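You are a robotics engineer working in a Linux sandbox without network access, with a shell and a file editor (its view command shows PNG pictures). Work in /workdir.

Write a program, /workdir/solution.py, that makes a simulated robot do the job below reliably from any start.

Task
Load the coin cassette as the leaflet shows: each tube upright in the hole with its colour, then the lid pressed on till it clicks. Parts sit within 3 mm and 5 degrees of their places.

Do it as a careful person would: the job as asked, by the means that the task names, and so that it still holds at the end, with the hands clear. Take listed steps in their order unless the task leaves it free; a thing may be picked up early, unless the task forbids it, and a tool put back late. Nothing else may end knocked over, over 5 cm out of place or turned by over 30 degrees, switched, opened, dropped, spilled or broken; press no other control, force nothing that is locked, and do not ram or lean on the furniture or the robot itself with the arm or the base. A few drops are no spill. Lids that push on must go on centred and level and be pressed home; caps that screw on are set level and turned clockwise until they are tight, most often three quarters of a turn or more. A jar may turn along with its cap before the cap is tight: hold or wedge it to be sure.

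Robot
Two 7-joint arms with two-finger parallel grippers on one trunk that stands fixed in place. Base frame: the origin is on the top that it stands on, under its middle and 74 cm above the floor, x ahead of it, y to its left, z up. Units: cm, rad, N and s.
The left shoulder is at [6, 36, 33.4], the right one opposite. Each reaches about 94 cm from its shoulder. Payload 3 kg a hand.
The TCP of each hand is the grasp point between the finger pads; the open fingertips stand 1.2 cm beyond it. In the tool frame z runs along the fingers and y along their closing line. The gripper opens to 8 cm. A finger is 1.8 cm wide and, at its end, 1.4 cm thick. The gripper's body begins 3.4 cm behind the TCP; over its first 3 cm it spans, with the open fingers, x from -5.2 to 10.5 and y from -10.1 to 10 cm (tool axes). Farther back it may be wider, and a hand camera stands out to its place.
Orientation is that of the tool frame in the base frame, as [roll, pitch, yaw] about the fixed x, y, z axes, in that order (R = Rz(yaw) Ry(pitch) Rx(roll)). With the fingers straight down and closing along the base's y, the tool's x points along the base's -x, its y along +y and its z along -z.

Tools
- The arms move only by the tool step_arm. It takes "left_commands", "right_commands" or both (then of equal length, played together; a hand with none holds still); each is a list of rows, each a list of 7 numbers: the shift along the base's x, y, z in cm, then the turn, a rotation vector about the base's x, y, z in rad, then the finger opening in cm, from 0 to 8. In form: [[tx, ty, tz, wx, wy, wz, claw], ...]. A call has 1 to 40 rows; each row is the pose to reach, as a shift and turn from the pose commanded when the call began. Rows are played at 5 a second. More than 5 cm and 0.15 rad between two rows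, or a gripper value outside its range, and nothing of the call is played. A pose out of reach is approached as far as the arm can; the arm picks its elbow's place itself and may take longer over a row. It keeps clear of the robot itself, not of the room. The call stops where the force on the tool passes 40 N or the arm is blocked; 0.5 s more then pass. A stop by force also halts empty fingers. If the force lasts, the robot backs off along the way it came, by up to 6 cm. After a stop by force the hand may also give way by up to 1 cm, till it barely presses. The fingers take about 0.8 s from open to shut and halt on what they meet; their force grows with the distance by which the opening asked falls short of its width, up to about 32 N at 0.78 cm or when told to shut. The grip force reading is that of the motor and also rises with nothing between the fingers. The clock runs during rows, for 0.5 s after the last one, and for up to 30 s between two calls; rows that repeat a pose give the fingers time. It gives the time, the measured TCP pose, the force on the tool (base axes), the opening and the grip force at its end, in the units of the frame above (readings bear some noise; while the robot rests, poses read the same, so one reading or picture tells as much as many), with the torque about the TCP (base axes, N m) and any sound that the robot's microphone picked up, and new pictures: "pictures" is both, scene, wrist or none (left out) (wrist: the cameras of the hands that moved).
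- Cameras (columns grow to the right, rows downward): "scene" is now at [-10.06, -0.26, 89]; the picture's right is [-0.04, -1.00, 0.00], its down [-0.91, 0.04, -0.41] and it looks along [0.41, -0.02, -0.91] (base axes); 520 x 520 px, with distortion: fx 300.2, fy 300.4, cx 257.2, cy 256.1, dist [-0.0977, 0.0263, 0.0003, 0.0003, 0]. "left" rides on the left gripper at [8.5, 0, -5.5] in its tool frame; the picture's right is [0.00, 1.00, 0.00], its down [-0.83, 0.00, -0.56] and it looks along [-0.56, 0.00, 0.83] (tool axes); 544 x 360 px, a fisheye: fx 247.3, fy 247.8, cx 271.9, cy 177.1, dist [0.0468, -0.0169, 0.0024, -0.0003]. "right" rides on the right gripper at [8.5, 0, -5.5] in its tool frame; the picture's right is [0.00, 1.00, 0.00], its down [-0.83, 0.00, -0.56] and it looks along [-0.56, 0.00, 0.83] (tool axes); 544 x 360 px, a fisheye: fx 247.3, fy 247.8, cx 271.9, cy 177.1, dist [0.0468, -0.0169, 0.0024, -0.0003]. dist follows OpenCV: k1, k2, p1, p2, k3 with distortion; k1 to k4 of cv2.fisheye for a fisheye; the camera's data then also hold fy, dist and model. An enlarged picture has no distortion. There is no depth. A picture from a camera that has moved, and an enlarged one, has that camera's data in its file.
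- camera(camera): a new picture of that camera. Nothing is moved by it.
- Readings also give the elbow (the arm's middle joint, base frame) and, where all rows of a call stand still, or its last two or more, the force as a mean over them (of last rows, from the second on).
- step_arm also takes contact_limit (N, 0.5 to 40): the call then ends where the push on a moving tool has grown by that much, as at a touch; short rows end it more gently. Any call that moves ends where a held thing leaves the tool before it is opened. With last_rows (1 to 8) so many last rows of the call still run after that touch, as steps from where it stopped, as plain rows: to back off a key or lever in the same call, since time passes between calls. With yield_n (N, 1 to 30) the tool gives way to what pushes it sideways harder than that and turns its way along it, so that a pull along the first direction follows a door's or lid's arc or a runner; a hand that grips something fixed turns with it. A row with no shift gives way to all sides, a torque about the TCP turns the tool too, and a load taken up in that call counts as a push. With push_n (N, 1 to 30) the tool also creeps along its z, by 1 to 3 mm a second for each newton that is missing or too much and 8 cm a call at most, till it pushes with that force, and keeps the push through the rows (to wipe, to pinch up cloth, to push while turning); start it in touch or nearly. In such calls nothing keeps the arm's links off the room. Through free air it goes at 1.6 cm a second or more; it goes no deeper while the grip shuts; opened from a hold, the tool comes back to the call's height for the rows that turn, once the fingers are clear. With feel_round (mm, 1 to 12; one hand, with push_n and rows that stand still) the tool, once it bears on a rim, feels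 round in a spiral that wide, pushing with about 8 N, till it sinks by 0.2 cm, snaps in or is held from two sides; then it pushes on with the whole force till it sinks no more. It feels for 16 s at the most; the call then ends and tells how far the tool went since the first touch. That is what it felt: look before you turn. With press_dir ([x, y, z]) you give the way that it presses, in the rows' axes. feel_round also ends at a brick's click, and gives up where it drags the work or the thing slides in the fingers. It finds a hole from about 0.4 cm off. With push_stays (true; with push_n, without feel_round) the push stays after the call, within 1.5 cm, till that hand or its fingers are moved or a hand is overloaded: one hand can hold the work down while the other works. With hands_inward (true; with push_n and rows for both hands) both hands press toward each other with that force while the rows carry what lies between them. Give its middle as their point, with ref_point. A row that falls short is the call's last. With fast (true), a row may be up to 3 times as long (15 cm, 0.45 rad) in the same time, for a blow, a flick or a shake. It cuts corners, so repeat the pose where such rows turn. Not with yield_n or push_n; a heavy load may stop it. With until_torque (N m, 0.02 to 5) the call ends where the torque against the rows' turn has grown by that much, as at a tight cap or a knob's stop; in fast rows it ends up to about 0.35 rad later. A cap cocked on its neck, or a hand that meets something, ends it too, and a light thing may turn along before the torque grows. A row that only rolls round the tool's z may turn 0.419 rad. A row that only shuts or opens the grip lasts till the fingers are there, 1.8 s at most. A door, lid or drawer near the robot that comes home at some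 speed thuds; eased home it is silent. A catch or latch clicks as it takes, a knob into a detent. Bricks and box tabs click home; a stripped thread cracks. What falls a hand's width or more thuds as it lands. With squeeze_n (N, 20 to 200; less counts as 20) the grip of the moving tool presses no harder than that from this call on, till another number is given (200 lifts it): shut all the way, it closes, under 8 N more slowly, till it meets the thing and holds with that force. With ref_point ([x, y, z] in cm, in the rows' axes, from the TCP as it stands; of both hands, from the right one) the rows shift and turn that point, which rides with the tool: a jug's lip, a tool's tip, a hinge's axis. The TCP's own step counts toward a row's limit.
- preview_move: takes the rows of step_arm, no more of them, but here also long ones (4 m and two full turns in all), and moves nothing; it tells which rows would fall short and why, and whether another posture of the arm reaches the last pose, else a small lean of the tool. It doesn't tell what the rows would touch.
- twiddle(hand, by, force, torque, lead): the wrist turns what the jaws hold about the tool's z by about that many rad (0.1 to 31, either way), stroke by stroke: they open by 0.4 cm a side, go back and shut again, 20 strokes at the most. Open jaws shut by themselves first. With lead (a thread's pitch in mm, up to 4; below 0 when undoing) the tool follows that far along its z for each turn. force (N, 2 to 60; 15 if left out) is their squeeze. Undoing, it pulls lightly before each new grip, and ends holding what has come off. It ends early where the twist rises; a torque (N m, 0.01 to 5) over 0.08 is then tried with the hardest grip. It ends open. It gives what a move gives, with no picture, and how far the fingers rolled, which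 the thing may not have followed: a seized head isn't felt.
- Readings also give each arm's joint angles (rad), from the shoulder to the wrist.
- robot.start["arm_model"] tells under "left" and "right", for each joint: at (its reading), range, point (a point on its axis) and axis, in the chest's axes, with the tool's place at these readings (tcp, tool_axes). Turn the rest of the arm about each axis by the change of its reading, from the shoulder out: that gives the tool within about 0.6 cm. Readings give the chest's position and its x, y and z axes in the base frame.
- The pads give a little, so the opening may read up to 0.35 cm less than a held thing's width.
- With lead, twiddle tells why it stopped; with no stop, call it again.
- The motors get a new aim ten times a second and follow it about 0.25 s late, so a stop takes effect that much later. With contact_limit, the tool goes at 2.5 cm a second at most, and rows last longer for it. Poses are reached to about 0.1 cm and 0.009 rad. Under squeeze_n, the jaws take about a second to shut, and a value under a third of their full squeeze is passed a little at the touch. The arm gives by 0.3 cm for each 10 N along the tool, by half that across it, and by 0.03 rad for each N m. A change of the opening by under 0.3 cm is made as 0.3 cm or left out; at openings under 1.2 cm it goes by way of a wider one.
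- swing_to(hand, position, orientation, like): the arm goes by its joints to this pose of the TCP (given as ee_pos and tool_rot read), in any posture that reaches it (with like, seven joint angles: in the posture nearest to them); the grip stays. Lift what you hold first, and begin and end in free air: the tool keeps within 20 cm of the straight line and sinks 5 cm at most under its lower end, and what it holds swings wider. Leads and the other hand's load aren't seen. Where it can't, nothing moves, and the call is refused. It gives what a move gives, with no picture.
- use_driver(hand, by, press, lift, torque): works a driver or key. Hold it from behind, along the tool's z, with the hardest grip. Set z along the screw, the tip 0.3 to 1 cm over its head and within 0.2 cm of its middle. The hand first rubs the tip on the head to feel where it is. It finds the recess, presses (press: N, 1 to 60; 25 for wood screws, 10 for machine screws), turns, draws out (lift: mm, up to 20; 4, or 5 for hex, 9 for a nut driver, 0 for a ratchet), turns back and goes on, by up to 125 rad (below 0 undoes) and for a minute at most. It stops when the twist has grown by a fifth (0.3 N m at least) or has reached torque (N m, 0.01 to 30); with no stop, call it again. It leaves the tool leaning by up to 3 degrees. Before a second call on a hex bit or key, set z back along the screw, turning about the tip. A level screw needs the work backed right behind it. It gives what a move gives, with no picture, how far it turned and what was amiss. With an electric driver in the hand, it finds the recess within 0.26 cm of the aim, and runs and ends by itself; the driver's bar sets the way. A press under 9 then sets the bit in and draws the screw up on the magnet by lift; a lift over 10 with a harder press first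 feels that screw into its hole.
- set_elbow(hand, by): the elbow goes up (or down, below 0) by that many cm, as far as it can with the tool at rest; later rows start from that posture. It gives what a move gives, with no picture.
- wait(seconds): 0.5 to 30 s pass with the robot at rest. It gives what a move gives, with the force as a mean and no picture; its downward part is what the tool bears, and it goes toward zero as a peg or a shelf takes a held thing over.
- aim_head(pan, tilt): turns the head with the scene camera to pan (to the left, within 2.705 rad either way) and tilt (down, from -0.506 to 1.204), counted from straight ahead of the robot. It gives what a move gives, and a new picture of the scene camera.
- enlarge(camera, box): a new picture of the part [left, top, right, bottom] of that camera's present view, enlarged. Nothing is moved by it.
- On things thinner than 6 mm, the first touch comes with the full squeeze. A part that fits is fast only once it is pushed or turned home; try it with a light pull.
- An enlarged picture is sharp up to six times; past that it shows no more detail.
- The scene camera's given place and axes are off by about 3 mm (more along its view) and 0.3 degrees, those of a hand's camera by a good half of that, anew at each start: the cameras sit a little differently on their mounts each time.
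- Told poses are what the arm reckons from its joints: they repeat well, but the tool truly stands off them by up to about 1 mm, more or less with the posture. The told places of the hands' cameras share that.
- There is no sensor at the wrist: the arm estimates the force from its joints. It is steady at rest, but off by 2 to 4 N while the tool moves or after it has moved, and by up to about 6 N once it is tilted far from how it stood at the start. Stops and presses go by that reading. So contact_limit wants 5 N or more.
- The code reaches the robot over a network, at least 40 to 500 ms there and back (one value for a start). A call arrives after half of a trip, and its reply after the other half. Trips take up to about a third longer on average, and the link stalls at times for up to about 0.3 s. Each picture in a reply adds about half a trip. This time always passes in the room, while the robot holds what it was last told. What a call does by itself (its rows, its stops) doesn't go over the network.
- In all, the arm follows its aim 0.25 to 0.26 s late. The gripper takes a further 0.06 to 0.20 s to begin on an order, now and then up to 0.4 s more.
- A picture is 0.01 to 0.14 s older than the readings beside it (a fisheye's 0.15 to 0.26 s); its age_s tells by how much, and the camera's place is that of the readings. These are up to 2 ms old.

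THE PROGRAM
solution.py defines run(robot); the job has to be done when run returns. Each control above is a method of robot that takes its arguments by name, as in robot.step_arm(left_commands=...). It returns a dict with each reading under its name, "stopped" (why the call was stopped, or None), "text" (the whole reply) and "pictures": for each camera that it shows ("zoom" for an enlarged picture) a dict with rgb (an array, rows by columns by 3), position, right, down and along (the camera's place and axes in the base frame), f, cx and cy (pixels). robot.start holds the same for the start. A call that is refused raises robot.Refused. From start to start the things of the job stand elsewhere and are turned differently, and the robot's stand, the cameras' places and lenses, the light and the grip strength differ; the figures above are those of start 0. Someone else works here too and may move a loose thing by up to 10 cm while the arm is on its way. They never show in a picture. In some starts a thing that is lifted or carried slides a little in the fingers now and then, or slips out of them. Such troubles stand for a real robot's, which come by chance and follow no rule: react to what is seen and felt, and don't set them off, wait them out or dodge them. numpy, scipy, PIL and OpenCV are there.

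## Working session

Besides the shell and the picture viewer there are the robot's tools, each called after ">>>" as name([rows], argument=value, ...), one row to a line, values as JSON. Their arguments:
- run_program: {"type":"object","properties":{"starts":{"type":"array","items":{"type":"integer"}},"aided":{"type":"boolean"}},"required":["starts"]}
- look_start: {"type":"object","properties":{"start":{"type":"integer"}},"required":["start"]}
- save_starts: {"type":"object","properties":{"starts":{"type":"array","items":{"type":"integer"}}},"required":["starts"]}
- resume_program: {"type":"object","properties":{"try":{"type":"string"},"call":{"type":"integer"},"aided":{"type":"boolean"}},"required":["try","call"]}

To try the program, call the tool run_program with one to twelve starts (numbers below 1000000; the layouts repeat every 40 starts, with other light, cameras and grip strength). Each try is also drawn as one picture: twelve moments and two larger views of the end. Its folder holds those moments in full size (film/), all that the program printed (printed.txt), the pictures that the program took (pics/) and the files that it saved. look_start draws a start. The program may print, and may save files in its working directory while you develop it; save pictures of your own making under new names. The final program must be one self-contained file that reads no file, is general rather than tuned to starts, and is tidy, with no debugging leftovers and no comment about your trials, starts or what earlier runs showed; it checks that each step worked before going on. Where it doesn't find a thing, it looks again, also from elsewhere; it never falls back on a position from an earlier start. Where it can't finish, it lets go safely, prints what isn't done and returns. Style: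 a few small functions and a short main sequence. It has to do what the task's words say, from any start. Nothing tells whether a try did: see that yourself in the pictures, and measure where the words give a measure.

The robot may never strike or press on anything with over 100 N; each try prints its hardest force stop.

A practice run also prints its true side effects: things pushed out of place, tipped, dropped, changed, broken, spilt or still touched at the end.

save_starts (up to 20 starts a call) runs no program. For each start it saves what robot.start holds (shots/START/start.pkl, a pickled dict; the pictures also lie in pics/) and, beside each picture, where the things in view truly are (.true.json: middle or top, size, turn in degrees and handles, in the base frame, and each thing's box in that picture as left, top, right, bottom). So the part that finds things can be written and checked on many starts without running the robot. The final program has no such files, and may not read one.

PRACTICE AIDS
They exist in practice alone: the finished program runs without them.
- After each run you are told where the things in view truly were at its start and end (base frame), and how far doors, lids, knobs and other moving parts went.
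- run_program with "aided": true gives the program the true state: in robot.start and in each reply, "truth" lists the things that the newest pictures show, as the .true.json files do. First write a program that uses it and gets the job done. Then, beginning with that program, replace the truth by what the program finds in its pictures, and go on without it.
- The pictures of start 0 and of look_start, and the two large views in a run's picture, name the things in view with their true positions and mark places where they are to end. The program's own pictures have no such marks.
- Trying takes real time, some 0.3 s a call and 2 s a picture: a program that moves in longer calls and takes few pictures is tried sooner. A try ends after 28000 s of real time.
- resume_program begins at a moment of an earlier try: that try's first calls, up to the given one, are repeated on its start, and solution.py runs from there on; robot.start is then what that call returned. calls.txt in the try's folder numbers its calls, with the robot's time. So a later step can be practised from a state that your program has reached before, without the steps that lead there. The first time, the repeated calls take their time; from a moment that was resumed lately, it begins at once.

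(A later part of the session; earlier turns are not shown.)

```bash
cd /workdir && cat src/a_shapes.py
```

```text
"""Load the coin cassette: each tube into the hole of its colour, then the lid.

Lengths are in cm. A pose is (x, y, z, roll, pitch, yaw) in the base frame.
A hand's pose has its x toward the hand camera and its z toward the wrist.
"""
from collections import Counter, namedtuple
from contextlib import suppress
from copy import copy
from functools import partial
from itertools import islice, product

import cv2
import numpy as np
from scipy.spatial.transform import Rotation

# ---------------------------------------------------------------- geometry


def pose_at(x=0., y=0., z=0., roll=0., pitch=0., yaw=0.):
    """One pose, or an array of poses where the arguments are arrays."""
    return np.stack(np.broadcast_arrays(x, y, z, roll, pitch, yaw), -1).astype(float)


def grid(*axes):
    """All combinations of the given values, one in each row."""
    return np.array(list(product(*map(np.atleast_1d, axes))), float)


def axes_of(pose):
    return Rotation.from_euler('xyz', pose[..., 3:]).as_matrix()


def to_base(pose, points):
    return points @ axes_of(pose).swapaxes(-1, -2) + pose[..., None, :3]


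def to_local(pose, points):
    return (points - pose[:3]) @ axes_of(pose)


def unit(v):
    return v / (np.linalg.norm(v, axis=-1, keepdims=True) + 1e-9)


def wrapped(angle, period=2 * np.pi):
    return (angle + period / 2) % period - period / 2


def grip_of(hands, things):
    """How things sit in hands: their place in the hand's axes and the difference in angles."""
    offset = (things - hands)[..., None, :3] @ axes_of(hands)
    return np.concatenate([offset[..., 0, :], (things - hands)[..., 3:]], -1)


def thing_in(hands, grip):
    return np.concatenate([to_base(hands, grip[None, :3])[..., 0, :], hands[..., 3:] + grip[3:]], -1)


def hand_for(things, grips):
    hands = things - grips
    hands[..., 4] = wrapped(hands[..., 4])
    hands[..., :3] = things[..., :3] - (axes_of(hands) @ grips[..., :3, None])[..., 0]
    return hands


def box(x, y, z):
    """A box as its low and its high corner. One number stands for plus and minus."""
    return np.array([(-r, r) if np.isscalar(r) else r for r in (x, y, z)], float).T


def path(*corners, step=.5):
    """Points along straight lines, each with the direction of its line."""
    parts = []
    for a, b in zip(np.array(corners, float), np.array(corners[1:], float)):
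        n = int(np.linalg.norm(b - a) / step) + 1
        along = (np.arange(n)[:, None] + .5) / n
        parts.append(np.c_[a + along * (b - a), np.tile(unit(b - a), (n, 1))])
    return np.vstack(parts)


def rectangle(x, y, z, step=.5):
    (x0, y0, _), (x1, y1, _) = box(x, y, 0)
    return path((x0, y0, z), (x1, y0, z), (x1, y1, z), (x0, y1, z), (x0, y0, z), step=step)


def circle(x, y, z, radius, n=20):
    c, s = np.cos(np.arange(n) * 2 * np.pi / n), np.sin(np.arange(n) * 2 * np.pi / n)
    return np.c_[x + radius * c, y + radius * s, np.full(n, z), -s, c, np.zeros(n)]


# ---------------------------------------------------------------- the things

# Tube radii, in the order of the leaflet and of the holes. A tube's z points to its coin.
TUBES = dict(purple=1.468, yellow=1.342, green=1.392, orange=1.292, blue=1.168, red=1.242)
HALF = 5.25                                     # half the length of a tube
HOLES = {name: (k - 2.5) * 3.8 for k, name in enumerate(TUBES)}
ROW, PIN = .4, 12.3                             # y of the holes and x of the pins in the frame
PLATE, BLOCK, POST, PIN_TOP = .85, 4.2, 11.9, 12.85
SEATS = {name: np.array([x, ROW, 1.2 + HALF]) for name, x in HOLES.items()}
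HOLES_IN = {'frame': np.array(list(SEATS.values())),
            **dict.fromkeys(('stand 1', 'stand 2'), grid((-4.8, 0, 4.8), 0, .7 + HALF))}
SEATS['lid'] = np.array([0, ROW, POST + .8])
PATCH = grid((-2, 2), (-3.4, -1.4), (PLATE, BLOCK))     # round the colour patches before a hole
LEAN = .5                                       # of the leaflet, per cm of height

ROUND = (*TUBES, 'tape', 'base', 'shoulder')
SOLIDS = {name: [box(r, r, HALF)] for name, r in TUBES.items()}
SOLIDS.update(
    table=[box(300, 300, (-50, 0))],
    wall=[box((0, 50), 300, 300)],
    pole=[box(3.5, 3.5, (0, 5)), box((-4, 6.4), 2, (9, 13)), box((-12, 1.5), 1.5, (0, 100))],
    margin=[box((-12, 4), 4, (15, 100))],       # round the pole, which a pressing arm does not avoid by itself
    base=[box(8.5, 8.5, (0, 42)), box(11.5, 11.5, (21, 42))],
    shoulder=[box(12.5, 12.5, (21, 45))],
    hand=[box((-5.2, 1.3), 10.1, (3.4, 9)), box(1, (1.5, 3.8), (-1.2, 3.4)), box(1, (-3.8, -1.5), (-1.2, 3.4))],
    tape=[box(6, 6, (0, 2.5))],
    lid=[box(13.4, 2.1, .8)],
    stand=[box(8, 3.6, (0, .7)), box(7.2, 2.5, (0, 2.7))],
    leaflet=[box((LEAN * z, 19.3), 21, (0, z + 2.5)) for z in np.arange(0, 26, 2)],
    frame=[box(13.9, 4.35, (0, PLATE)), box(13.15, (-1.5, 2.3), (0, BLOCK)),
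           box((11.42, 13.15), (-1.5, 2.3), (0, POST)), box((-13.15, -11.42), (-1.5, 2.3), (0, POST))]
    + [box((x - .4, x + .4), (0, .8), (0, PIN_TOP)) for x in (-PIN, PIN)])

# Hue in degrees, saturation and brightness, each from and to, with the mat as white balance.
COLOURS = dict(
    purple=(250, 320, .16, 1, .1, 9), yellow=(42, 66, .6, 1, .3, 9), green=(85, 160, .42, 1, .15, 9),
    orange=(21, 38, .72, 1, .3, 9), blue=(195, 245, .22, 1, .15, 9), red=(-20, 17, .55, 1, .2, 9),
    wood=(15, 42, .33, 1, .3, 9), mat=(85, 135, .16, .36, .55, 9), dark=(-30, 330, 0, .4, 0, .55),
    grey=(-30, 330, 0, .13, 0, 9), pale=(-30, 330, 0, .18, .75, 9))


def on_leaflet(y, z):
    return grid(0, y, z) @ [[1, 0, 0], [0, 1, 0], [LEAN, 0, 1]]


def tube_look(name, r):
    """A tube as seen from its y side. Its window and its label hide some of the colour."""
    def bands(angles, zs, radius):
        return np.array([[(radius * np.sin(a), radius * np.cos(a), z) for a in angles] for z in zs])

    return [(name, .7, bands((-1, -.5, 0, .5, 1), np.linspace(-5, 3.5, 8), .85 * r)),
            (name, .3, bands((-1, -.5, 0, .5, 1), np.linspace(-5, 5, 8), .85 * r).reshape(-1, 3)),
            ('mat', -.5, grid((-.7 * r, .7 * r), 0, np.linspace(-5, 5, 9))),
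            ('mat', -.4, np.r_[circle(0, 0, -5, .7 * r, 6), circle(0, 0, 5, .7 * r, 6)][:, :3]),
            (name, -1, grid((-r - 2, -r - .5, r + .5, r + 2), 0, np.linspace(-7, 7, 7))),
            (name, -.3, grid((-.5, .5), (-r, r), (-6.5, 6.5)))]


# How things look: groups of points, each with a colour that speaks for or against.
# Where a group comes in bands, the best point of each band counts.
LOOKS = {name: tube_look(name, r) for name, r in TUBES.items()}
LOOKS.update(
    lid=[('grey', .7, rectangle(12.9, 1.6, .8, 2.5)[:, :3]),
         ('mat', -.3, rectangle(12.9, 1.6, .8, 2.5)[:, :3]),
         ('mat', .3, rectangle(14, 2.7, 0, 2.5)[:, :3]),
         ('grey', -.7, rectangle(15, 3.7, 0, 2.5)[:, :3])],
    stand=[('wood', 1, rectangle(7.3, 2.9, 1, 2)[:, :3]),
           ('wood', -1, rectangle(8.8, 4.4, 1, 2)[:, :3])],
    tape=[('blue', 1, circle(0, 0, 2.4, 4.8)[:, :3]),
          ('blue', -1, circle(0, 0, 2.4, 2)[:, :3]),
          ('blue', -.5, circle(0, 0, 1.2, 7)[:, :3])],
    leaflet=[('pale', 1, on_leaflet(np.linspace(-20, 20, 11), (1, 25.5))),
             ('pale', .5, on_leaflet((-20, 20), np.linspace(1, 25, 7))),
             ('pale', -1, on_leaflet(np.linspace(-20, 20, 11), (-1.5, 28))),
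             ('pale', -.5, on_leaflet((-22.5, 22.5), np.linspace(1, 25, 7)))],
    frame=[('dark', .4, np.r_[grid(np.linspace(-PIN, PIN, 9), (-1, 1.8), BLOCK),
                              grid((-PIN, PIN), (-1, 1.8), (7, 9, 11.5))]),
           ('pale', .5, grid(np.linspace(-13, 13, 9), (-3.8, 2.9, 3.8), PLATE)),
           ('mat', -.3, rectangle(13.4, 3.8, PLATE, 3)[:, :3]),
           ('mat', .3, rectangle(14.5, 5, 0, 3)[:, :3])]
    + [(name, .1, grid((x - .8, x + .8), -2.35, PLATE)) for name, x in HOLES.items()])

# The edges by which the frame and the lid are measured.
EDGES = dict(
    lid=np.vstack([rectangle(13.4, 2.1, .8)] + [circle(x, 0, .8, .44, 12) for x in (-PIN, PIN)]
                  + [rectangle((x - .16, x + .16), 1.38, .8, .3) for x in HOLES.values()]),
    frame=np.vstack(
        [rectangle(13.9, 4.35, PLATE, .7), rectangle(11.42, (-1.52, 2.32), BLOCK, .7)]
        + [rectangle((x - 1.5, x + 1.5), (-3, -1.7), PLATE) for x in HOLES.values()]
        + [circle(x, ROW, BLOCK - .15, TUBES[name] + .05) for name, x in HOLES.items()]
        + [rectangle(sorted((11.42 * side, 13.15 * side)), (-1.5, 2.3), POST, .4) for side in (-1, 1)]
        + [path((x, y, BLOCK), (x, y, POST), step=.8) for x, y in grid((-13.15, -11.42, 11.42, 13.15), (-1.5, 2.3))]))


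# The cassette is the frame with all its tubes, whose tops show even where the held lid hides the rest.
SOLIDS['cassette'] = SOLIDS['frame']
EDGES['cassette'] = np.vstack([EDGES['frame']] + [circle(*SEATS[name] + (0, 0, HALF), r) for name, r in TUBES.items()])
LOOKS['cassette'] = LOOKS['frame'] + [
    (name, .2, circle(*SEATS[name] + (0, 0, HALF), .85 * r)[:, :3]) for name, r in TUBES.items()]


def edges(name, eye):
    """Points on a thing's edges with their directions, for an eye given in its own axes."""
    if name not in TUBES:
        return EDGES[name]
    r = TUBES[name]
    angles = np.arctan2(eye[1], eye[0]) + np.array([-1, 1]) * np.arccos(min(1, r / np.hypot(*eye[:2])))
    sides = [path((x, y, .2 - HALF), (x, y, HALF - .2), step=.3) for x, y in r * np.c_[np.cos(angles), np.sin(angles)]]
    return np.vstack(sides + [circle(0, 0, z, r - .02, 40) for z in (.05 - HALF, HALF - .05)])


def hull(name):
    """Points all round a tube or the lid."""
    if name in TUBES:
        return np.vstack([circle(0, 0, z, TUBES[name], 6)[:, :3] for z in np.linspace(-HALF, HALF, 6)])
    return np.vstack([rectangle(13.4, 2.1, z, 1.5)[:, :3] for z in (-.8, .8)])


def width_of(name):
    return 2 * TUBES.get(name, 2.1)


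def is_standing(name, pose):
    return name in TUBES and abs(pose[4]) < .1


def laid_flat(name, pose):
    """The pose of a thing at rest on the mat: a tube that does not stand lies."""
    pitch = 0 if name == 'lid' or is_standing(name, pose) else np.pi / 2 * np.sign(pose[4])
    return pose_at(*pose[:2], .8 if name == 'lid' else TUBES[name] if pitch else HALF, 0, pitch, pose[5])


def flipped(pose):
    return pose + pose_at(pitch=wrapped(pose[4] + np.pi) - pose[4])


def hand_points(opening):
    """Points all round the fingers, the body, the camera and the wrist of a hand."""
    pads = np.array([-1, 1])[:, None] * (opening / 2 + np.array([0, 1.4, 2.7]))
    return np.vstack(
        [grid((-.9, .9), pads[:, :2].ravel(), (-1.2, .4)), grid((-1, 1), pads[:, 2], 2),
         grid(np.linspace(-2.3, 2.3, 4), np.linspace(-10.1, 10.1, 13), 3.4),
         grid(np.r_[-5.2, -3.7, 3.7:11:1.8], np.linspace(-2.2, 2.2, 4), 3.8), grid((-5.2, 10.9), (-2.2, 0, 2.2), (6, 8.5))]
        + [rectangle(2.6, 10.2, z, 1.6)[:, :3] for z in (5.5, 7, 8.5, 10, 11.5, 14)]
        + [circle(0, 0, z, 5, 14)[:, :3] for z in np.arange(10.5, 29, 3)])


def gap(things, points, pad=0.):
    """Distance from each point to the nearest of the things, which are widened by pad."""
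    flat, nearest = points.reshape(-1, 3), np.full(points.shape[:-1], 20.).ravel()
    for name, pose in things.items():
        solids = np.array(SOLIDS[name.split()[0]]) + np.array([[-pad, -pad, 0], [pad, pad, 0]])
        local = to_local(pose, flat)
        if name.split()[0] in ROUND:
            local = np.c_[np.hypot(local[:, 0], local[:, 1]), np.zeros(len(local)), local[:, 2]]
        near = np.flatnonzero(((local > solids[:, 0].min(0) - 9) & (local < solids[:, 1].max(0) + 9)).all(1))
        for low, high in solids:
            out = np.maximum(low - local[near], local[near] - high)
            nearest[near] = np.minimum(nearest[near], np.linalg.norm(out.clip(0), axis=1) + out.max(1).clip(max=0))
    return nearest.reshape(points.shape[:-1])


def without(things, *names):
    return {name: pose for name, pose in things.items() if name not in names}


def seat_of(name, frame):
    return np.r_[to_base(frame, SEATS[name][None])[0], frame[3:]]
```

```bash
cd /workdir && cat src/c_arm.py
```

```text
# ---------------------------------------------------------------- an arm

STRETCHED = .8                                  # the elbow's angle, under which it is not to go
SIDEWAYS = -1.1                                 # the first joint's angle that points an arm away from the table
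CHANCE = np.random.default_rng(1)               # so that a second attempt differs from the first


class Retry(Exception):
    """A step did not work, so the table has to be looked at anew."""


def between(corners, length, turn):
    """Poses from one corner to the next, at most this far apart, without the first corner."""
    parts = []
    for a, b in zip(corners, corners[1:]):
        n = int(max(np.linalg.norm((b - a)[:3]) / length, np.linalg.norm((b - a)[3:]) / turn)) + 1
        parts.append(np.linspace(a, b, n + 1)[1:])
    return np.vstack(parts)


class Arm:
    """One arm: its readings, the pose it was told (aim) and a model of its joints."""

    def __init__(self, robot, side):
        self.robot, self.side = robot, side
        self.sign = 1 if side == 'left' else -1
        self.model = {key: np.array(value) for key, value in robot.start['arm_model'][side].items()}
        self.chest = np.array(robot.start['chest position'])
        self.shoulder = self.chest + self.model['point'][0]
        self.rest = self.unwound(pose_at(30, 66 * self.sign, 42, 0, .15, np.pi / 2 * self.sign))
        self.opening, self.grip, self.clicked = 8., None, False
        self.aim = np.full(6, np.pi)
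        self.read(robot.start)
        self.pose = self.aim = self.unwound(self.pose)
        self.lens = View(robot.start['pictures'][side]).within(self.pose)

    def read(self, reply):
        self.pose = np.r_[reply[self.side + '_ee_pos'], reply[self.side + '_tool_rot']]
        self.pose[3] = wrapped(self.pose[3] - np.pi)
        self.pose[5] = self.aim[5] + wrapped(self.pose[5] - self.aim[5])
        self.width, self.stopped = reply[self.side + '_width'], reply.get('stopped')
        self.angles, self.elbow = np.array(reply[self.side + '_joint angles']), reply[self.side + '_elbow']
        self.clicked |= any(word in str(reply.get('heard')) for word in ('snap', 'click'))

    def bearing(self, poses):
        return np.arctan2(poses[..., 1] - self.shoulder[1], poses[..., 0] - self.shoulder[0])

    def unwound(self, poses):
        """The same poses, with the yaw counted from the middle of the last joint's range."""
        middle = self.bearing(poses) + np.pi + self.sign * self.model['range'][6].mean()
        return poses + pose_at(yaw=middle + wrapped(poses[..., 5] - middle) - poses[..., 5])

    def forward(self, angles):
        """TCP, hand axes, and a point and the axis of each joint, for rows of joint angles."""
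        turn, shift, points, axes = np.eye(3)[None], np.tile(self.chest, (len(angles), 1)), [], []
        for point, axis, change in zip(self.model['point'], self.model['axis'], (angles - self.model['at']).T):
            points.append(shift + turn @ point)
            axes.append(np.broadcast_to(turn @ axis, shift.shape))
            turn = turn @ Rotation.from_rotvec(np.outer(change, axis)).as_matrix()
            shift = points[-1] - turn @ point
        hand = turn @ (self.model['tool_axes'].T * (1, -1, -1))
        return shift + turn @ self.model['tcp'], hand, np.stack(points, 1), np.stack(axes, 1)

    def solve(self, poses):
        """Joint angles with the elbow up, their least distance from a limit, and points in the forearm."""
        angles = np.tile([0, 0, 0, 2., 0, 1.2, 0], (len(poses), 1))
        angles[:, 0] = -self.sign * self.bearing(poses)
        angles[:, 6] = self.sign * (poses[:, 5] - self.bearing(poses) - np.pi)
        wanted, free = axes_of(poses), [0, 1, 3, 4, 5, 6]
        for _ in range(14):
            tcp, hand, points, axes = self.forward(angles)
            miss = np.c_[(poses[:, :3] - tcp) / 30, Rotation.from_matrix(wanted @ hand.swapaxes(1, 2)).as_rotvec()]
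            effect = np.concatenate([np.cross(axes, tcp[:, None] - points) / 30, axes], 2)[:, free]
            step = np.linalg.solve(effect @ effect.swapaxes(1, 2) + .003 * np.eye(6), effect @ miss[..., None])[..., 0]
            angles[:, free] += step / np.maximum(1, 2 * abs(step).max(1, keepdims=True))
        low, high = self.model['range'].T
        no_flip = np.maximum(1.4 - abs(angles[:, 4]), angles[:, 5] - .45)   # a straight wrist may bend the other way
        room = np.c_[angles - low, high - angles, angles[:, 3] - STRETCHED, no_flip].min(1)
        elbow, wrist, fork = points[:, 3], points[:, 4], 5 * axes[:, 5]
        forearm = np.stack([(elbow + wrist) / 2, (elbow + 3 * wrist) / 4, wrist + fork, wrist - fork], 1)
        return angles, np.where(abs(miss).max(1) < .01, room, -1), forearm

    def rows(self, poses):
        turns = Rotation.from_matrix(axes_of(poses) @ axes_of(self.aim).T).as_rotvec()
        for last, turn in zip(turns, turns[1:]):
            if np.linalg.norm(turn - last) > np.pi:
                turn -= 2 * np.pi * unit(turn)
        rows = np.c_[poses[:, :3] - self.aim[:3], turns, np.full(len(poses), self.opening)]
        return {self.side + '_commands': rows.tolist()}

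    def can_follow(self, corners):
        """Whether the robot itself expects to reach these poses in turn."""
        try:
            return 'every row is in reach' in self.robot.preview_move(
                **self.rows(between([self.aim, *corners], 100, .8)))['text']
        except self.robot.Refused:
            return False

    def play(self, poses, **options):
        """Go through the poses and tell whether the hand got to the last."""
        for part in np.array_split(poses, (len(poses) - 1) // 32 + 1):
            self.read(self.robot.step_arm(**self.rows(part), **options))
            off = abs(self.pose - part[-1])
            on_aim = not self.stopped and off[:3].max() < .25 and off[3:].max() < .025
            self.aim = part[-1] if on_aim else self.pose
            if self.stopped or off[:3].max() > 1 or off[3:].max() > .08:
                return False
        return True

    def move(self, *corners):
        """Go from corner to corner through free air, easing in and out, and more gently with a load."""
        for corner in corners:
            steps = between([self.aim, corner], 4 if self.opening else 2.4, .085)
            if abs(corner - self.aim).max() < 1e-3:
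                continue
            share = np.r_[.25, .5 + np.arange(len(steps)) + .25, len(steps), len(steps)].clip(0, len(steps)) / len(steps)
            if not self.play(self.aim + np.outer(share, corner - self.aim)):
                raise Retry(self.stopped or f'the {self.side} hand fell short')

    def feel_to(self, pose, limit=8, step=.5):
        """Go to the pose slowly and tell whether nothing was in the way."""
        return self.play(between([self.aim, pose], step, .03), contact_limit=limit)

    def push_down(self, force, shift=0., **options):
        """Bear down with this force, on the spot or along a shift."""
        poses = between([self.aim] * 6 + [self.aim + shift], .7, 1)
        self.play(poses, push_n=force, press_dir=[0, 0, -1], **options)
        self.aim = self.pose

    def set_fingers(self, opening):
        self.opening = opening
        self.play(np.tile(self.aim, (3, 1)))

    def holds(self, name):
        return self.opening == 0 and abs(self.width - width_of(name)) < .4

    def is_at_rest(self):
        return abs(self.aim - self.rest).max() < .3

    def raise_elbow(self):
        """Undo the sinking of the elbow that comes with long moves."""
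        usual = self.forward(self.solve(self.aim[None])[0])[2][0, 3]
        if self.elbow[2] < usual[2] - 1:
            self.read(self.robot.set_elbow(hand=self.side, by=min(usual[2] - self.elbow[2], 20)))

    def swing(self, angles):
        """Go to these joint angles in short swings, since a long one may stray from its way."""
        steps = np.linspace(self.angles, angles, int(abs(angles - self.angles).max() / .6) + 2)[1:]
        for step, tcp, hand in zip(steps, *self.forward(steps)[:2]):
            pose = self.unwound(np.r_[tcp, Rotation.from_matrix(hand).as_euler('xyz')])
            with suppress(self.robot.Refused):
                self.read(self.robot.swing_to(hand=self.side, position=tcp.tolist(), like=step.tolist(),
                                              orientation=wrapped(pose[3:] + (np.pi, 0, 0)).tolist()))
                self.aim = self.pose = self.unwound(self.pose) if self.stopped else pose
                if self.stopped:
                    raise Retry(self.stopped)

    def untwist(self, obstacles):
        """Bring the joints to their rest, by way of an upright upper arm or another posture that keeps the hand clear."""
        def clearance(via):
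            tcp, hand = self.forward(np.r_[np.linspace(self.angles, via, 12)[1:], np.linspace(via, usual, 12)])[:2]
            return gap(obstacles, hand_points(8) @ hand.swapaxes(1, 2) + tcp[:, None] - (0, 0, 6)).min()

        usual, first = self.solve(self.rest[None])[0][0], self.angles[0]
        if abs(self.angles - usual).max() > 1 or not self.is_at_rest():
            others = (self.angles + usual) / 2 + CHANCE.normal(size=(300, 7)) * np.linspace(.2, .9, 300)[:, None]
            vias = [np.r_[first, 0, SIDEWAYS - first, 1.9, usual[4:]], *others.clip(*(self.model['range'] + (.2, -.2)).T)]
            self.swing(next(via for least in (8, 4, 1, -np.inf) for via in vias if clearance(via) > least))
            self.swing(usual)

    def look_at(self, points):
        """An enlarged view of these points through the hand camera."""
        return enlarged(self.robot, self.side, self.lens, to_local(self.pose, points))
```

```bash
cd /workdir && cat src/e_plan.py
```

```text
# ---------------------------------------------------------------- planning

LOOK_HEIGHT = 14                                # of the TCP over a thing, before it is grasped
LEVELS = np.array([8, 12, 15, 18, 23, 32, 41])  # at which the TCP may travel
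HUBS = grid((22, 32, 44), (-40, -24, -8, 8, 24, 40))        # by way of which it may travel
Move = namedtuple('Move', 'name kind arm grip skew there onward end')
SEAT, STAND, LAY, DRAG = range(4)               # the kinds of move, the most direct first


def opening_for(name, skew=0.):
    return min((width_of(name) + 1.8 * abs(np.sin(skew))) / np.cos(skew) + 2.4, 8)


def grips_for(name):
    """Ways to hold a thing, by the kind of move: to seat it, to stand it elsewhere, to lay it anew."""
    def ways(degrees, spots):
        grips = pose_at(pitch=np.radians(np.repeat(degrees, len(spots))))
        grips[:, :3] = -(axes_of(grips) @ np.tile(spots, (len(degrees), 1))[..., None])[..., 0]
        return grips

    if name == 'lid':
        along = grid((0, -4, 4, -8, 8), 0, .65)
        return [ways([0], along[:1]), ways([0, -15, 15, 30], along), ways([-45, -30, 45], along)]
    return [ways([0, -15, 15, -25, 25, -35, 35], grid(0, 0, (3.05, 3.6))),
            ways([-55, -48, -40, -30, -15, 0, 15, 30, 40, 48, 55, 65, 75], [(0, 0, 2.75), (-.5, 0, 3.5), (.5, 0, 3.5)]),
            ways([-140, -130, -120, -105, -90, -75, -65, 90, 105, 120, 130, 140], grid(0, 0, (0, -2, 2, -3.8, 3.8)))]


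def off_the_table(hands):
    """The same poses, raised where the fingertips would touch the table."""
    lowest = .3 + 1.2 * np.cos(hands[..., 4]) + .9 * abs(np.sin(hands[..., 4]))
    return hands + pose_at(z=np.maximum(lowest - hands[..., 2], 0))


def over(hands):
    return hands + pose_at(z=np.maximum(LOOK_HEIGHT - hands[..., 2], 5.5))


def behind(hand):
    """Over the pose and a little back along the fingers, which gets a slanted hand out from under a shoulder."""
    return over(hand) + pose_at(*5 * axes_of(hand)[:2, 2])


def in_the_way(arm, things, name=None):
    """All that the arm has to keep off while it deals with the named thing."""
    return {**without(things, name), 'shoulder': pose_at(*arm.shoulder[:2] * (1, -1))}


def joint_room(arm, obstacles, hands):
    """How far the joints are from a limit at each hand pose: below 0 if out of reach or the forearm would touch."""
    _, room, forearm = arm.solve(hands)
    return np.where(gap(without(obstacles, *ROBOT), forearm).min(1) > 6.5, room, -1)


def awkwardness(arm, obstacles, hands, opening, least_gap=.6):
    """A cost for each hand pose, infinite where it is out of reach or would touch something."""
    cost, room = np.full(len(hands), np.inf), joint_room(arm, obstacles, hands)
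    fit = (room > .04) & (abs(hands[:, 4]) < 1.35)
    if fit.any():
        points = to_base(hands[fit], hand_points(opening))
        cost[fit] = 5 * (.35 - room[fit]).clip(0) + abs(hands[fit, 4]) + .3 * CHANCE.random(fit.sum())
        cost[fit] += .3 * (28 - np.linalg.norm(hands[fit, :2] - arm.shoulder[:2] * (1, -1), axis=1)).clip(0)
        for pad, price in ((least_gap, np.inf), (1.4, 2), (3, 1)):
            cost[fit] += np.where(gap(obstacles, points, pad).min(1) < 0, price, 0)
    return cost


def grasps(holds, things, name):
    """The ways to take a thing, given the grips for each arm, easiest first: (arm, hand pose, grip, skew).

    Fingers that come down skew on a lying tube turn it into line as they shut.
    """
    pose, found = things[name], []
    if is_standing(name, pose):
        turned = pose * (1, 1, 1, 0, 0, 0) + pose_at(yaw=(np.arange(36) + CHANCE.random()) * np.pi / 18)
    else:
        turned = np.array([pose, pose * (1, 1, 1, -1, -1, 1) + pose_at(yaw=np.pi)])
    for arm, skew in product(holds, (0, -.3, .3, -.6, .6, -.85, .85) if name in TUBES and len(turned) == 2 else [0]):
        poses = np.repeat(turned, len(holds[arm]), 0)
        hands = off_the_table(hand_for(poses, np.tile(holds[arm], (len(turned), 1))))
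        grips, hands = grip_of(hands, poses), arm.unwound(hands + pose_at(yaw=skew))
        obstacles, opening = in_the_way(arm, things, name), opening_for(name, skew)
        off_middle = np.linalg.norm(grips[:, :3], axis=1)
        cost = awkwardness(arm, obstacles, hands, opening) + 3 * abs(skew) + .2 * off_middle + 2.5 * (off_middle > 3.3)
        cost += .02 * np.linalg.norm(hands[:, :2] - arm.shoulder[:2], axis=1)
        for k in np.flatnonzero((cost < np.inf) & (arm.solve(over(hands))[1] > .02)):
            if gap({name: pose}, to_base(hands[k], hand_points(opening))).min() > .15 + .4 * abs(skew) and (
                    not skew or gap(obstacles, to_base(thing_in(hands[k], grips[k]), hull(name))).min() > -.7):
                found.append((cost[k], arm, hands[k], grips[k], skew))
    return [way[1:] for way in sorted(found, key=lambda way: way[0])]


def release_pose(name, frame, grip):
    """Where a thing is let go: a slanted hand keeps over the other tubes and lets its own sink the rest of the way."""
    return seat_of(name, frame) + 2.5 * abs(grip[4]) * UP


def ways_to_seat(arm, scene, name, grip):
    """Ways to the seat, easiest first: (the thing's pose there, the hand's pose beside it for a look)."""
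    frame, obstacles = scene.things['frame'], in_the_way(arm, scene.things, name)
    turn, side, second = grid((0, np.pi), (-1, 1), (0, 1)).T
    aside, rise = (13.5 - 3.5 * second, 5.5) if name == 'lid' else (7, 5.5 + 7.5 * second)
    seats = arm.unwound(release_pose(name, frame, grip) + pose_at(yaw=turn))
    hands = hand_for(seats, grip)
    besides = hands + pose_at(*np.outer(axes_of(frame)[:2, 1], side * aside), rise)
    cost = awkwardness(arm, obstacles, besides, opening_for(name)) + side + 2.5 * second
    cost += awkwardness(arm, without(obstacles, 'base 1', 'base 2', 'shoulder'), hands, opening_for(name), .4)
    cost[gap(obstacles, to_base(thing_in(besides, grip), hull(name)), 1.5).min(1) < 1] = np.inf
    return [(seats[k], besides[k]) for k in np.argsort(cost) if cost[k] < np.inf]


def ways_to_spot(arm, scene, name, grip, near):
    """Ways to set a thing down on the bare mat, easiest first: (its pose there, the hand's pose over it)."""
    obstacles = in_the_way(arm, scene.things, name)
    pitch = 0 if -1.05 < wrapped(grip[4]) < 1.4 else np.pi / 2 * np.sign(wrapped(grip[4]))
    height = .8 if name == 'lid' else TUBES[name] if pitch else HALF
    spots = arm.unwound(grid(np.arange(18, 56, 3), np.arange(-45, 46, 3), height, 0, pitch, np.arange(12) * np.pi / 6))
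    spots = spots[np.hypot(spots[:, 0] - arm.shoulder[0], abs(spots[:, 1]) - abs(arm.shoulder[1])) > 31]
    outline = to_base(spots, hull(name)[::3])
    room = gap(without(obstacles, 'table'), outline * (1, 1, 0) + (0, 0, .5)).min(1)
    cost = sum(.05 * np.linalg.norm(spots[:, :2] - end[:2], axis=1) for end in (near, scene.things['frame']))
    cost += abs(spots[:, 5] - near[5]) / 3 - .7 * room.clip(0, 10)
    cost -= 6 * scene.bare(spots[:, None, :3] + circle(0, 0, 0, 13, 12)[:, :3]).mean(1)
    cost[(room < 2.5) | ~scene.bare(outline).all(1)] = np.inf
    best = np.argsort(cost)[:900]
    hands = hand_for(spots[best], grip)
    cost = cost[best] + awkwardness(arm, obstacles, off_the_table(hands), opening_for(name))
    return [(spots[best[k]], hands[k] + 6 * UP) for k in np.argsort(cost) if cost[k] < np.inf]


def clear_routes(arm, obstacles, points, start, goal, lowest):
    """Ways up, across and down to the goal on which the hand's points stay clear, low and short ones first."""
    def clear(poses, pad):
        swept = to_base(poses, points)
        return np.minimum(gap(obstacles, swept, pad), gap(obstacles, swept - (0, 0, 2), pad)).min(1) > 0

    def tops(pose, pad):
        """The pose raised to each level from the lowest on, or else to the nearest level that will do."""
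        poses = pose + pose_at(z=(LEVELS - pose[2]).clip(0))
        fit = np.flatnonzero((np.minimum.accumulate(joint_room(arm, obstacles, poses)) > .01) & clear(poses, pad))
        return [tuple(poses[fit[abs(fit - level).argmin()]]) for level in np.flatnonzero(LEVELS >= lowest) if len(fit)]

    def length(way):
        return np.linalg.norm(np.diff([start, *way, goal], axis=0)[:, :3] * (1, 1, 2), axis=1).sum() + 8 * len(way)

    for pad in (1.4, .5):
        ways = [list(ends) for ends in np.array(sorted(set(zip(tops(start, pad), tops(goal, pad)))))]
        ways += [[a, np.r_[hub, max(a[2], b[2]), (a + b)[3:] / 2], b] for a, b in ways for hub in HUBS]
        for way in sorted(ways, key=length):
            if all(clear(between(way, step, step / 13), pad).all() for step in (12, 2)) \
                    and joint_room(arm, obstacles, between(way, 4, .25)).min() > .01:
                yield way + [goal]


def route(arm, obstacles, points, goal, lowest=0, before=(), after=()):
    """The corners of a clear way to the goal that the arm can follow between those before and after, or None.

    A slanted hand may also begin by drawing back along its fingers.
    """
    start = [arm.aim, *before][-1]
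    back = start + pose_at(*np.outer(axes_of(start)[:, 2], (2, 5)))
    may_back = abs(start[4]) > .5 and gap(without(obstacles, *ROBOT), to_base(back, points)).min() > 0
    for first in [[], [back[1]]][:1 + may_back]:
        for way in islice(clear_routes(arm, obstacles, points, [start, *first][-1], goal, lowest), 0, 13, 4):
            if arm.can_follow([*before, *first, *way, *after]):
                return first + way
    return None


def nearer_to_base(arm, hand):
    """The pose a little nearer to the nearer arm's base, so that it is in reach with room to spare."""
    return hand + pose_at(*.8 * unit(arm.shoulder[:2] * (1, arm.sign * np.sign(hand[1])) - hand[:2]))


def ways_on(arm, scene, name, grip, ends, before=()):
    """Those of the first ends that the arm can carry the thing to: (the corners of the way, its pose there)."""
    points = np.r_[hand_points(width_of(name)), to_base(grip, hull(name))]
    for end, look in islice(ends, 5):
        hand = nearer_to_base(arm, hand_for(end, grip))
        corners = route(arm, in_the_way(arm, scene.things, name), points, look, 0, before, [hand + 5.5 * UP, hand])
        if corners:
            yield corners, end


def holds_for(arms, scene, name):
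    """For each kind of grasp, the grips that each arm may use. For the seat: the least slanted that get there."""
    grips, seating = grips_for(name), {}
    for arm, grip in product(arms, grips[SEAT]):
        if arm not in seating and any(ways_on(arm, scene, name, grip, ways_to_seat(arm, scene, name, grip))):
            seating[arm] = grip[None]
    return [seating, dict.fromkeys(arms, grips[STAND]), dict.fromkeys(arms, grips[LAY])]


def helps(holds, scene, name, spot, kind):
    """Whether a thing at this spot can be taken further by a more direct kind of move."""
    return any(any(carries(holds, scene.having(name, spot), name, better, 3)) for better in range(kind))


def carries(holds, scene, name, kind, tries=24):
    """The moves of this kind that carry a thing nearer to its seat."""
    found = grasps(holds[kind], scene.things, name)
    for arm, hand, grip, skew in (found[:6] + found[6::3])[:tries]:
        there = route(arm, in_the_way(arm, scene.things), hand_points(opening_for(name, skew)), over(hand), 18, (), [hand])
        if there:
            ends = ways_to_seat(arm, scene, name, grip) if kind == SEAT else (
                way for way in ways_to_spot(arm, scene, name, grip, hand)[:120:4] if helps(holds, scene, name, way[0], kind))
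            for onward, end in islice(ways_on(arm, scene, name, grip, ends, there + [hand]), 2):
                yield Move(name, kind, arm, grip, skew, there, onward, end)


def presses(name, pose):
    """Hand poses that put the shut fingertips just over the top of a lying thing."""
    spots = grid((-11, -6, 0, 6, 11), (-1.2, 1.2), 0) if name == 'lid' else grid(0, 0, np.linspace(-4.2, 4.2, 5))
    tops = to_base(pose, spots)
    hands = grid(0, 0, .4 + TUBES.get(name, .8), 0, np.arange(-1, .8, .25), np.arange(24) * np.pi / 12)
    tips = (axes_of(hands) @ pose_at(.9 * np.sign(hands[:, 4]), 0, -1.2)[:, :3, None])[..., 0]
    hands = (hands + pose_at(*(tops[:, None] - tips).transpose(2, 0, 1))).reshape(-1, 6)
    return hands[gap({name: pose}, to_base(hands, hand_points(0))).min(1) > 0]


def strokes(arm, scene, name):
    """The straight ways in which the arm can drag a thing over the mat: (room gained, shift, hand poses)."""
    def room(shift):
        return gap(without(obstacles, 'table'), outline + shift[:3] + (0, 0, 4)).clip(0, 12).mean()

    pose, obstacles = scene.things[name], {**in_the_way(arm, scene.things, name), 'margin': pose_at()}
    outline, starts = to_base(pose, hull(name)), arm.unwound(presses(name, pose))
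    first = awkwardness(arm, obstacles, starts, 0)
    for heading in pose[5] + np.arange(0, 6.2, np.pi / 6 if name == 'lid' else np.pi):
        way, best = pose_at(np.cos(heading), np.sin(heading)), np.argsort(first)[:300]
        hands, cost = starts[best], first[best]
        for shift in np.outer(np.arange(2.5, 21, 2.5), way):
            cost = np.maximum(cost, awkwardness(arm, obstacles, hands + shift, 0))
            hands, cost = hands[cost < np.inf], cost[cost < np.inf]
            if not len(hands) or gap(without(obstacles, 'table'), outline + shift[:3]).min() < -.8:
                break
            x, y = (pose + shift)[:2]
            if x > min(4, pose[0] - 1) and (abs(y) < 36 or scene.bare((pose + shift + 15 * way)[None, None, :3]).all()):
                yield room(shift) - room(0 * shift), shift, hands[np.argsort(cost)[:18:3]]


def drags(holds, scene, name):
    """The moves that drag a lying thing to where it can be grasped, then those that only make it freer."""
    found = [(*stroke, arm) for arm in holds[LAY] for stroke in strokes(arm, scene, name)]
    for must_help, (gain, shift, hands, arm) in product((True, False), sorted(found, key=lambda way: -way[0])[:24]):
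        end = laid_flat(name, scene.things[name] + shift)
        if helps(holds, scene, name, end, DRAG) if must_help else gain > .5:
            for hand in hands:
                onward = [hand, hand + shift, behind(hand + shift)]
                there = route(arm, in_the_way(arm, scene.things), hand_points(0), behind(hand), 18, (), onward)
                if there:
                    yield Move(name, DRAG, arm, grip_of(hand, scene.things[name]), 0, there, onward, end)


def drawback(move):
    """How much higher than usual a move lifts the thing, and how slanted it seats it."""
    return max(0, *(corner[2] - 20 for corner in move.onward)) + 30 * abs(move.grip[4]) * (move.kind == SEAT)


def best_move(arms, scene, name, kinds):
    """Of the easiest moves for a thing, the one with the least drawback, or None."""
    holds, best = holds_for(arms, scene, name), None
    for kind in kinds if holds[SEAT] else ():
        for move in islice(drags(holds, scene, name) if kind == DRAG else carries(holds, scene, name, kind), 20):
            best = min(best or move, move, key=drawback)
            if drawback(best) < .1:
                break
        if best:
            break
    return best


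def plan(arms, scene, wanted):
    """The next move for the wanted thing, or else for one that is in its way."""
    def distance(name):
        return np.linalg.norm((scene.things[name] - places)[:, :2], axis=1).min()

    if wanted not in scene.things:
        raise Retry(f'{wanted}: not to be seen')
    places, cleared = np.array([scene.things[wanted], seat_of(wanted, scene.things['frame'])]), scene
    near = [name for name in without(SEATS, wanted, *scene.seated) if name in scene.things and distance(name) < 22]
    move = best_move(arms, scene, wanted, (SEAT, STAND, LAY))
    for name in sorted(near, key=distance):
        cleared = cleared.having(name, -100 * UP)
        if not move and best_move(arms, cleared, wanted, (SEAT, STAND, LAY)):
            move = best_move(arms, scene, name, (STAND, LAY))
    if not move and not is_standing(wanted, scene.things[wanted]):
        move = best_move(arms, scene, wanted, [DRAG])
    if not move:
        raise Retry(f'{wanted}: no way to reach it')
    return move
```

```bash
cd /workdir && grep -n 'passed its' runs/051_start210/log.txt | cut -c1-260; grep -n -B14 -A6 'passed its' runs/051_start210/log.txt | cut -c1-330; ls runs/053_start210 runs/053_start210/film; cat src/z_dbg.py
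```

```text
92:[289 705s]   step left {'push_n': 8, 'press_dir': [0, 0, -1]} [14.09, 6.85, 3.11] F [-0.4, -2.8, 1.5] w 0.0 stopped in row 4 (left hand): the force on the tool passed its limit at 65 N (the readings 
78-[254 605s]   step right {'contact_limit': 8} [24.91, -16.34, 10.18] F [3.1, 1.8, -0.6] w 2.43  
79-[262 613s]   set_elbow right 20 [-12.7, -48.4, 57.1] [-2.8, 0.9, 2.3, 2.3, -0.5, 1.6, -1.9] 
80-[263 614s]   swing_to right 0 [-3.81, -48.01, 62.09] [-2.8, 0.5, 2.0, 2.1, -0.3, 1.5, -2.2] 
81-[264 614s]   swing_to right 0 [10.0, -43.3, 64.98] [-2.7, -0.0, 1.6, 1.9, 0.1, 1.4, -2.5] 
82-[265 616s]   swing_to right 0 [12.0, -39.2, 65.29] [-2.0, -0.1, 1.0, 2.0, 0.1, 1.4, -2.5] 
83-[266 616s]   swing_to right 0 [9.3, -33.1, 65.81] [-1.4, -0.3, 0.5, 2.2, 0.1, 1.4, -2.5] 
84-[267 617s]   swing_to right 0 [1.1, -30.7, 65.3] [-0.9, -0.5, -0.1, 2.3, 0.1, 1.4, -2.5] 
85-[271 644s] SURVEY 4 leaflet 3.64 (42.7,-11.3,0.0 p0 y-2); frame 2.70 (25.1,-6.7,0.0 p0 y267); tape 1.34 (55.4,-52.9,0.0 p0 y0); stand 1 2.30 (35.7,22.4,0.0 p0 y97); stand 2 2.13 (30.3,-33.5,0.0 p0 y82); red inf (24.9,-16.2,6.5 p0 y267); blue inf (25.1,-12.4,6.5 p0 y267); orange inf (25.4,-8.6,6.5 p0 y267); green inf (25.6,-4.
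86-[280 678s] PLAN lid left there [30.   66.   42.    0.    0.15  1.57] [44.   40.   42.    0.   -0.17  2.09] [16.58  5.86 18.    0.   -0.5   2.62] [16.58  5.86 14.    0.   -0.5   2.62] grip [-6.62  9.39  0.56  0.    0.5   2.02] top 14 DRAG [11.81  2.65  4.64]
87-[280 678s]   carry [14.5   7.06  3.48  0.   -0.5   2.62] [11.24 13.82  3.48  0.   -0.5   2.62] [13.32 12.62 14.    0.   -0.5   2.62]
88-[284 685s]   set_elbow left 5.6 [4.0, 27.99, 64.99] [-0.1, -0.2, 1.2, 2.7, 0.5, 1.0, 0.2] 
89-[285 695s]   fit lid [15.066, -4.104, 0.8, 0.0, 0.0, 4.638] -> [14.572, -4.267, 0.758, 0.0, 0.0, 4.638] q [0.83, 0.83, 0.83, 0.83, 0.83, 0.83, 0.83, 0.83, 0.83, 0.83] col 0.86
90-[287 701s]   step left {'contact_limit': 8} [14.04, 6.86, 3.74] F [-0.6, 0.1, -0.8] w 0.0  
91-[288 703s]   step left {'contact_limit': 6} [14.09, 6.88, 3.11] F [-1.3, -0.7, -0.6] w 0.0 stopped in row 10 (left hand): the force on the tool changed by as much as was asked; the  
92:[289 705s]   step left {'push_n': 8, 'press_dir': [0, 0, -1]} [14.09, 6.85, 3.11] F [-0.4, -2.8, 1.5] w 0.0 stopped in row 4 (left hand): the force on the tool passed its limit at 65 N (the readings 
93-[290 709s]   step left {'push_n': 8, 'press_dir': [0, 0, -1]} [10.96, 13.47, 3.09] F [0.1, -4.8, 9.8] w 0.0  
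94-[297 719s]   set_elbow left 20 [-13.0, 48.5, 56.8] [-2.8, 0.9, 2.3, 2.3, -0.5, 1.6, -1.9] 
95-[298 720s]   swing_to left 0 [-3.91, 48.01, 62.09] [-2.8, 0.5, 2.0, 2.1, -0.3, 1.5, -2.2] 
96-[299 722s]   swing_to left 0 [9.88, 43.29, 64.99] [-2.8, -0.0, 1.7, 1.9, 0.1, 1.4, -2.5] 
97-[300 723s]   swing_to left 0 [11.82, 40.8, 65.2] [-2.2, -0.1, 1.1, 2.0, 0.1, 1.4, -2.5] 
98-[301 724s]   swing_to left 0 [11.61, 36.2, 65.58] [-1.8, -0.2, 0.7, 2.1, 0.1, 1.4, -2.5] 
runs/053_start210:
calls.txt
film
film.png
log.txt
pics
printed.txt
solution.py

runs/053_start210/film:
00_604s.png
01_607s.png
02_607s.png
03_641s.png
04_641s.png
05_675s.png
06_675s.png
07_711s.png
08_711s.png
09_749s.png
10_749s.png
11_771s.png


# ---- development hooks
import time as _t, pickle as _pk
np.set_printoptions(precision=2, suppress=True, linewidth=200)
_LOG = open('log.txt', 'w'); _N = [0]; _T0 = _t.time()
def _log(*a):
    print(f'[{_N[0]} {_t.time()-_T0:.0f}s]', *a, file=_LOG, flush=True)
class _Spy:
    def __init__(s, r): s._r = r; s.start = r.start; s.Refused = r.Refused
    def __getattr__(s, n):
        def f(**k):
            _N[0] += 1
            r = getattr(s._r, n)(**k)
            if n == 'step_arm':
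                h = 'left' if 'left_commands' in k else 'right'
                o = {a: b for a, b in k.items() if 'commands' not in a}
                if o or r['stopped'] or r.get('heard'):
                    _log('  step', h, o, r[h + '_ee_pos'], 'F', r[h + '_force'], 'w', r[h + '_width'], (r['stopped'] or '')[:90], r.get('heard') or '')
            for l in (r.get('text') or '').split('\n'):
                if 'leant' in l or 'touch' in l and n != 'preview_move': _log('  LEANT', n, l[:150])
            if n in ('set_elbow', 'swing_to'): _log('  ' + n, k['hand'], round(k.get('by', 0), 1), r[k['hand'] + '_elbow'], np.round(r[k['hand'] + '_joint angles'], 1).tolist(), (r['stopped'] or '')[:90])
            if n == 'preview_move' and 'every row is in reach' not in r['text']: _log('  preview', r['text'][:160])
            return r
        return f
_fit = fit_edges; _Q = []
def fit_edges(*a):
    r = _fit(*a); _Q.append(r); return r
_measure = measure
def measure(view, name, guesses, doubt, slack, others):
    del _Q[:]; p = guess = guesses[0]
    try:
        p = _measure(view, name, guesses, doubt, slack, others); return p
    finally:
        b = max(_Q[2::3], key=lambda f: f[1])
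        _log('  fit', name, guess.round(3).tolist(), '->', b[0].round(3).tolist(), 'q', [round(float(f[1]), 2) for f in _Q[2::3]], 'col %.2f' % likeness([view], name, b[0][None])[0])
        _pk.dump((view.picture, view.eye, view.axes, name, guess, doubt, slack, others, b[0]), open(f'fit_{_N[0]:03d}_{name}.pkl', 'wb'))
_keep = Scene.keep
def keep(s, name, pose, score, least):
    s.__dict__.setdefault('txt', []).append(f'{name} {score:.2f} ({pose[0]:.1f},{pose[1]:.1f},{pose[2]:.1f} p{np.degrees(pose[4]):.0f} y{np.degrees(pose[5]):.0f})'); _keep(s, name, pose, score, least)
Scene.keep = keep
_sinit = Scene.__init__
def sinit(s, *a):
    _sinit(s, *a); _log('SURVEY', len(s.views), '; '.join(s.txt), s.seated, 'wall', s.things.get('wall', [0])[0]); _pk.dump([v.picture for v in s.views], open(f'views_{_N[0]:03d}.pkl', 'wb'))
    _pk.dump((s.things, s.bare(grid(np.arange(-10, 80.1, 1), np.arange(-70, 70.1, 1))[None])[0].reshape(91, 141), s.seated), open(f'scene_{_N[0]:03d}.pkl', 'wb'))
Scene.__init__ = sinit
_plan = plan
def plan(arms, scene, name):
    p = _plan(arms, scene, name); _log('PLAN', p.name, p.arm.side, 'there', *p.there, 'grip', p.grip, 'top %.0f' % max(c[2] for c in p.onward), 'SEAT STAND LAY DRAG'.split()[p.kind], p.end[[0, 1, 5]] if p.kind else ''); _log('  carry', *p.onward); return p
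_vote = coin_vote
def coin_vote(*a):
    v = _vote(*a); _log('  vote', a[1], round(v, 2)); return v
_ri = Retry.__init__
def _rinit(s, *a): _ri(s, *a); _log('RETRY', *a)
Retry.__init__ = _rinit
_run = run
def _spy(robot):
    s = _Spy(robot)
    if 'arm_model' not in s.start or len(s.start.get('pictures') or {}) < 3:
        st = dict(s.start)
        if 'arm_model' not in st: st = {**_pk.load(open('/workdir/shots/0/start.pkl', 'rb')), **st}
        st['pictures'] = {c: robot.camera(camera=c)['pictures'][c] for c in ('left', 'right', 'scene')}
        s.start = st
    return s
def run(robot): _run(_spy(robot)); _log('END')
```

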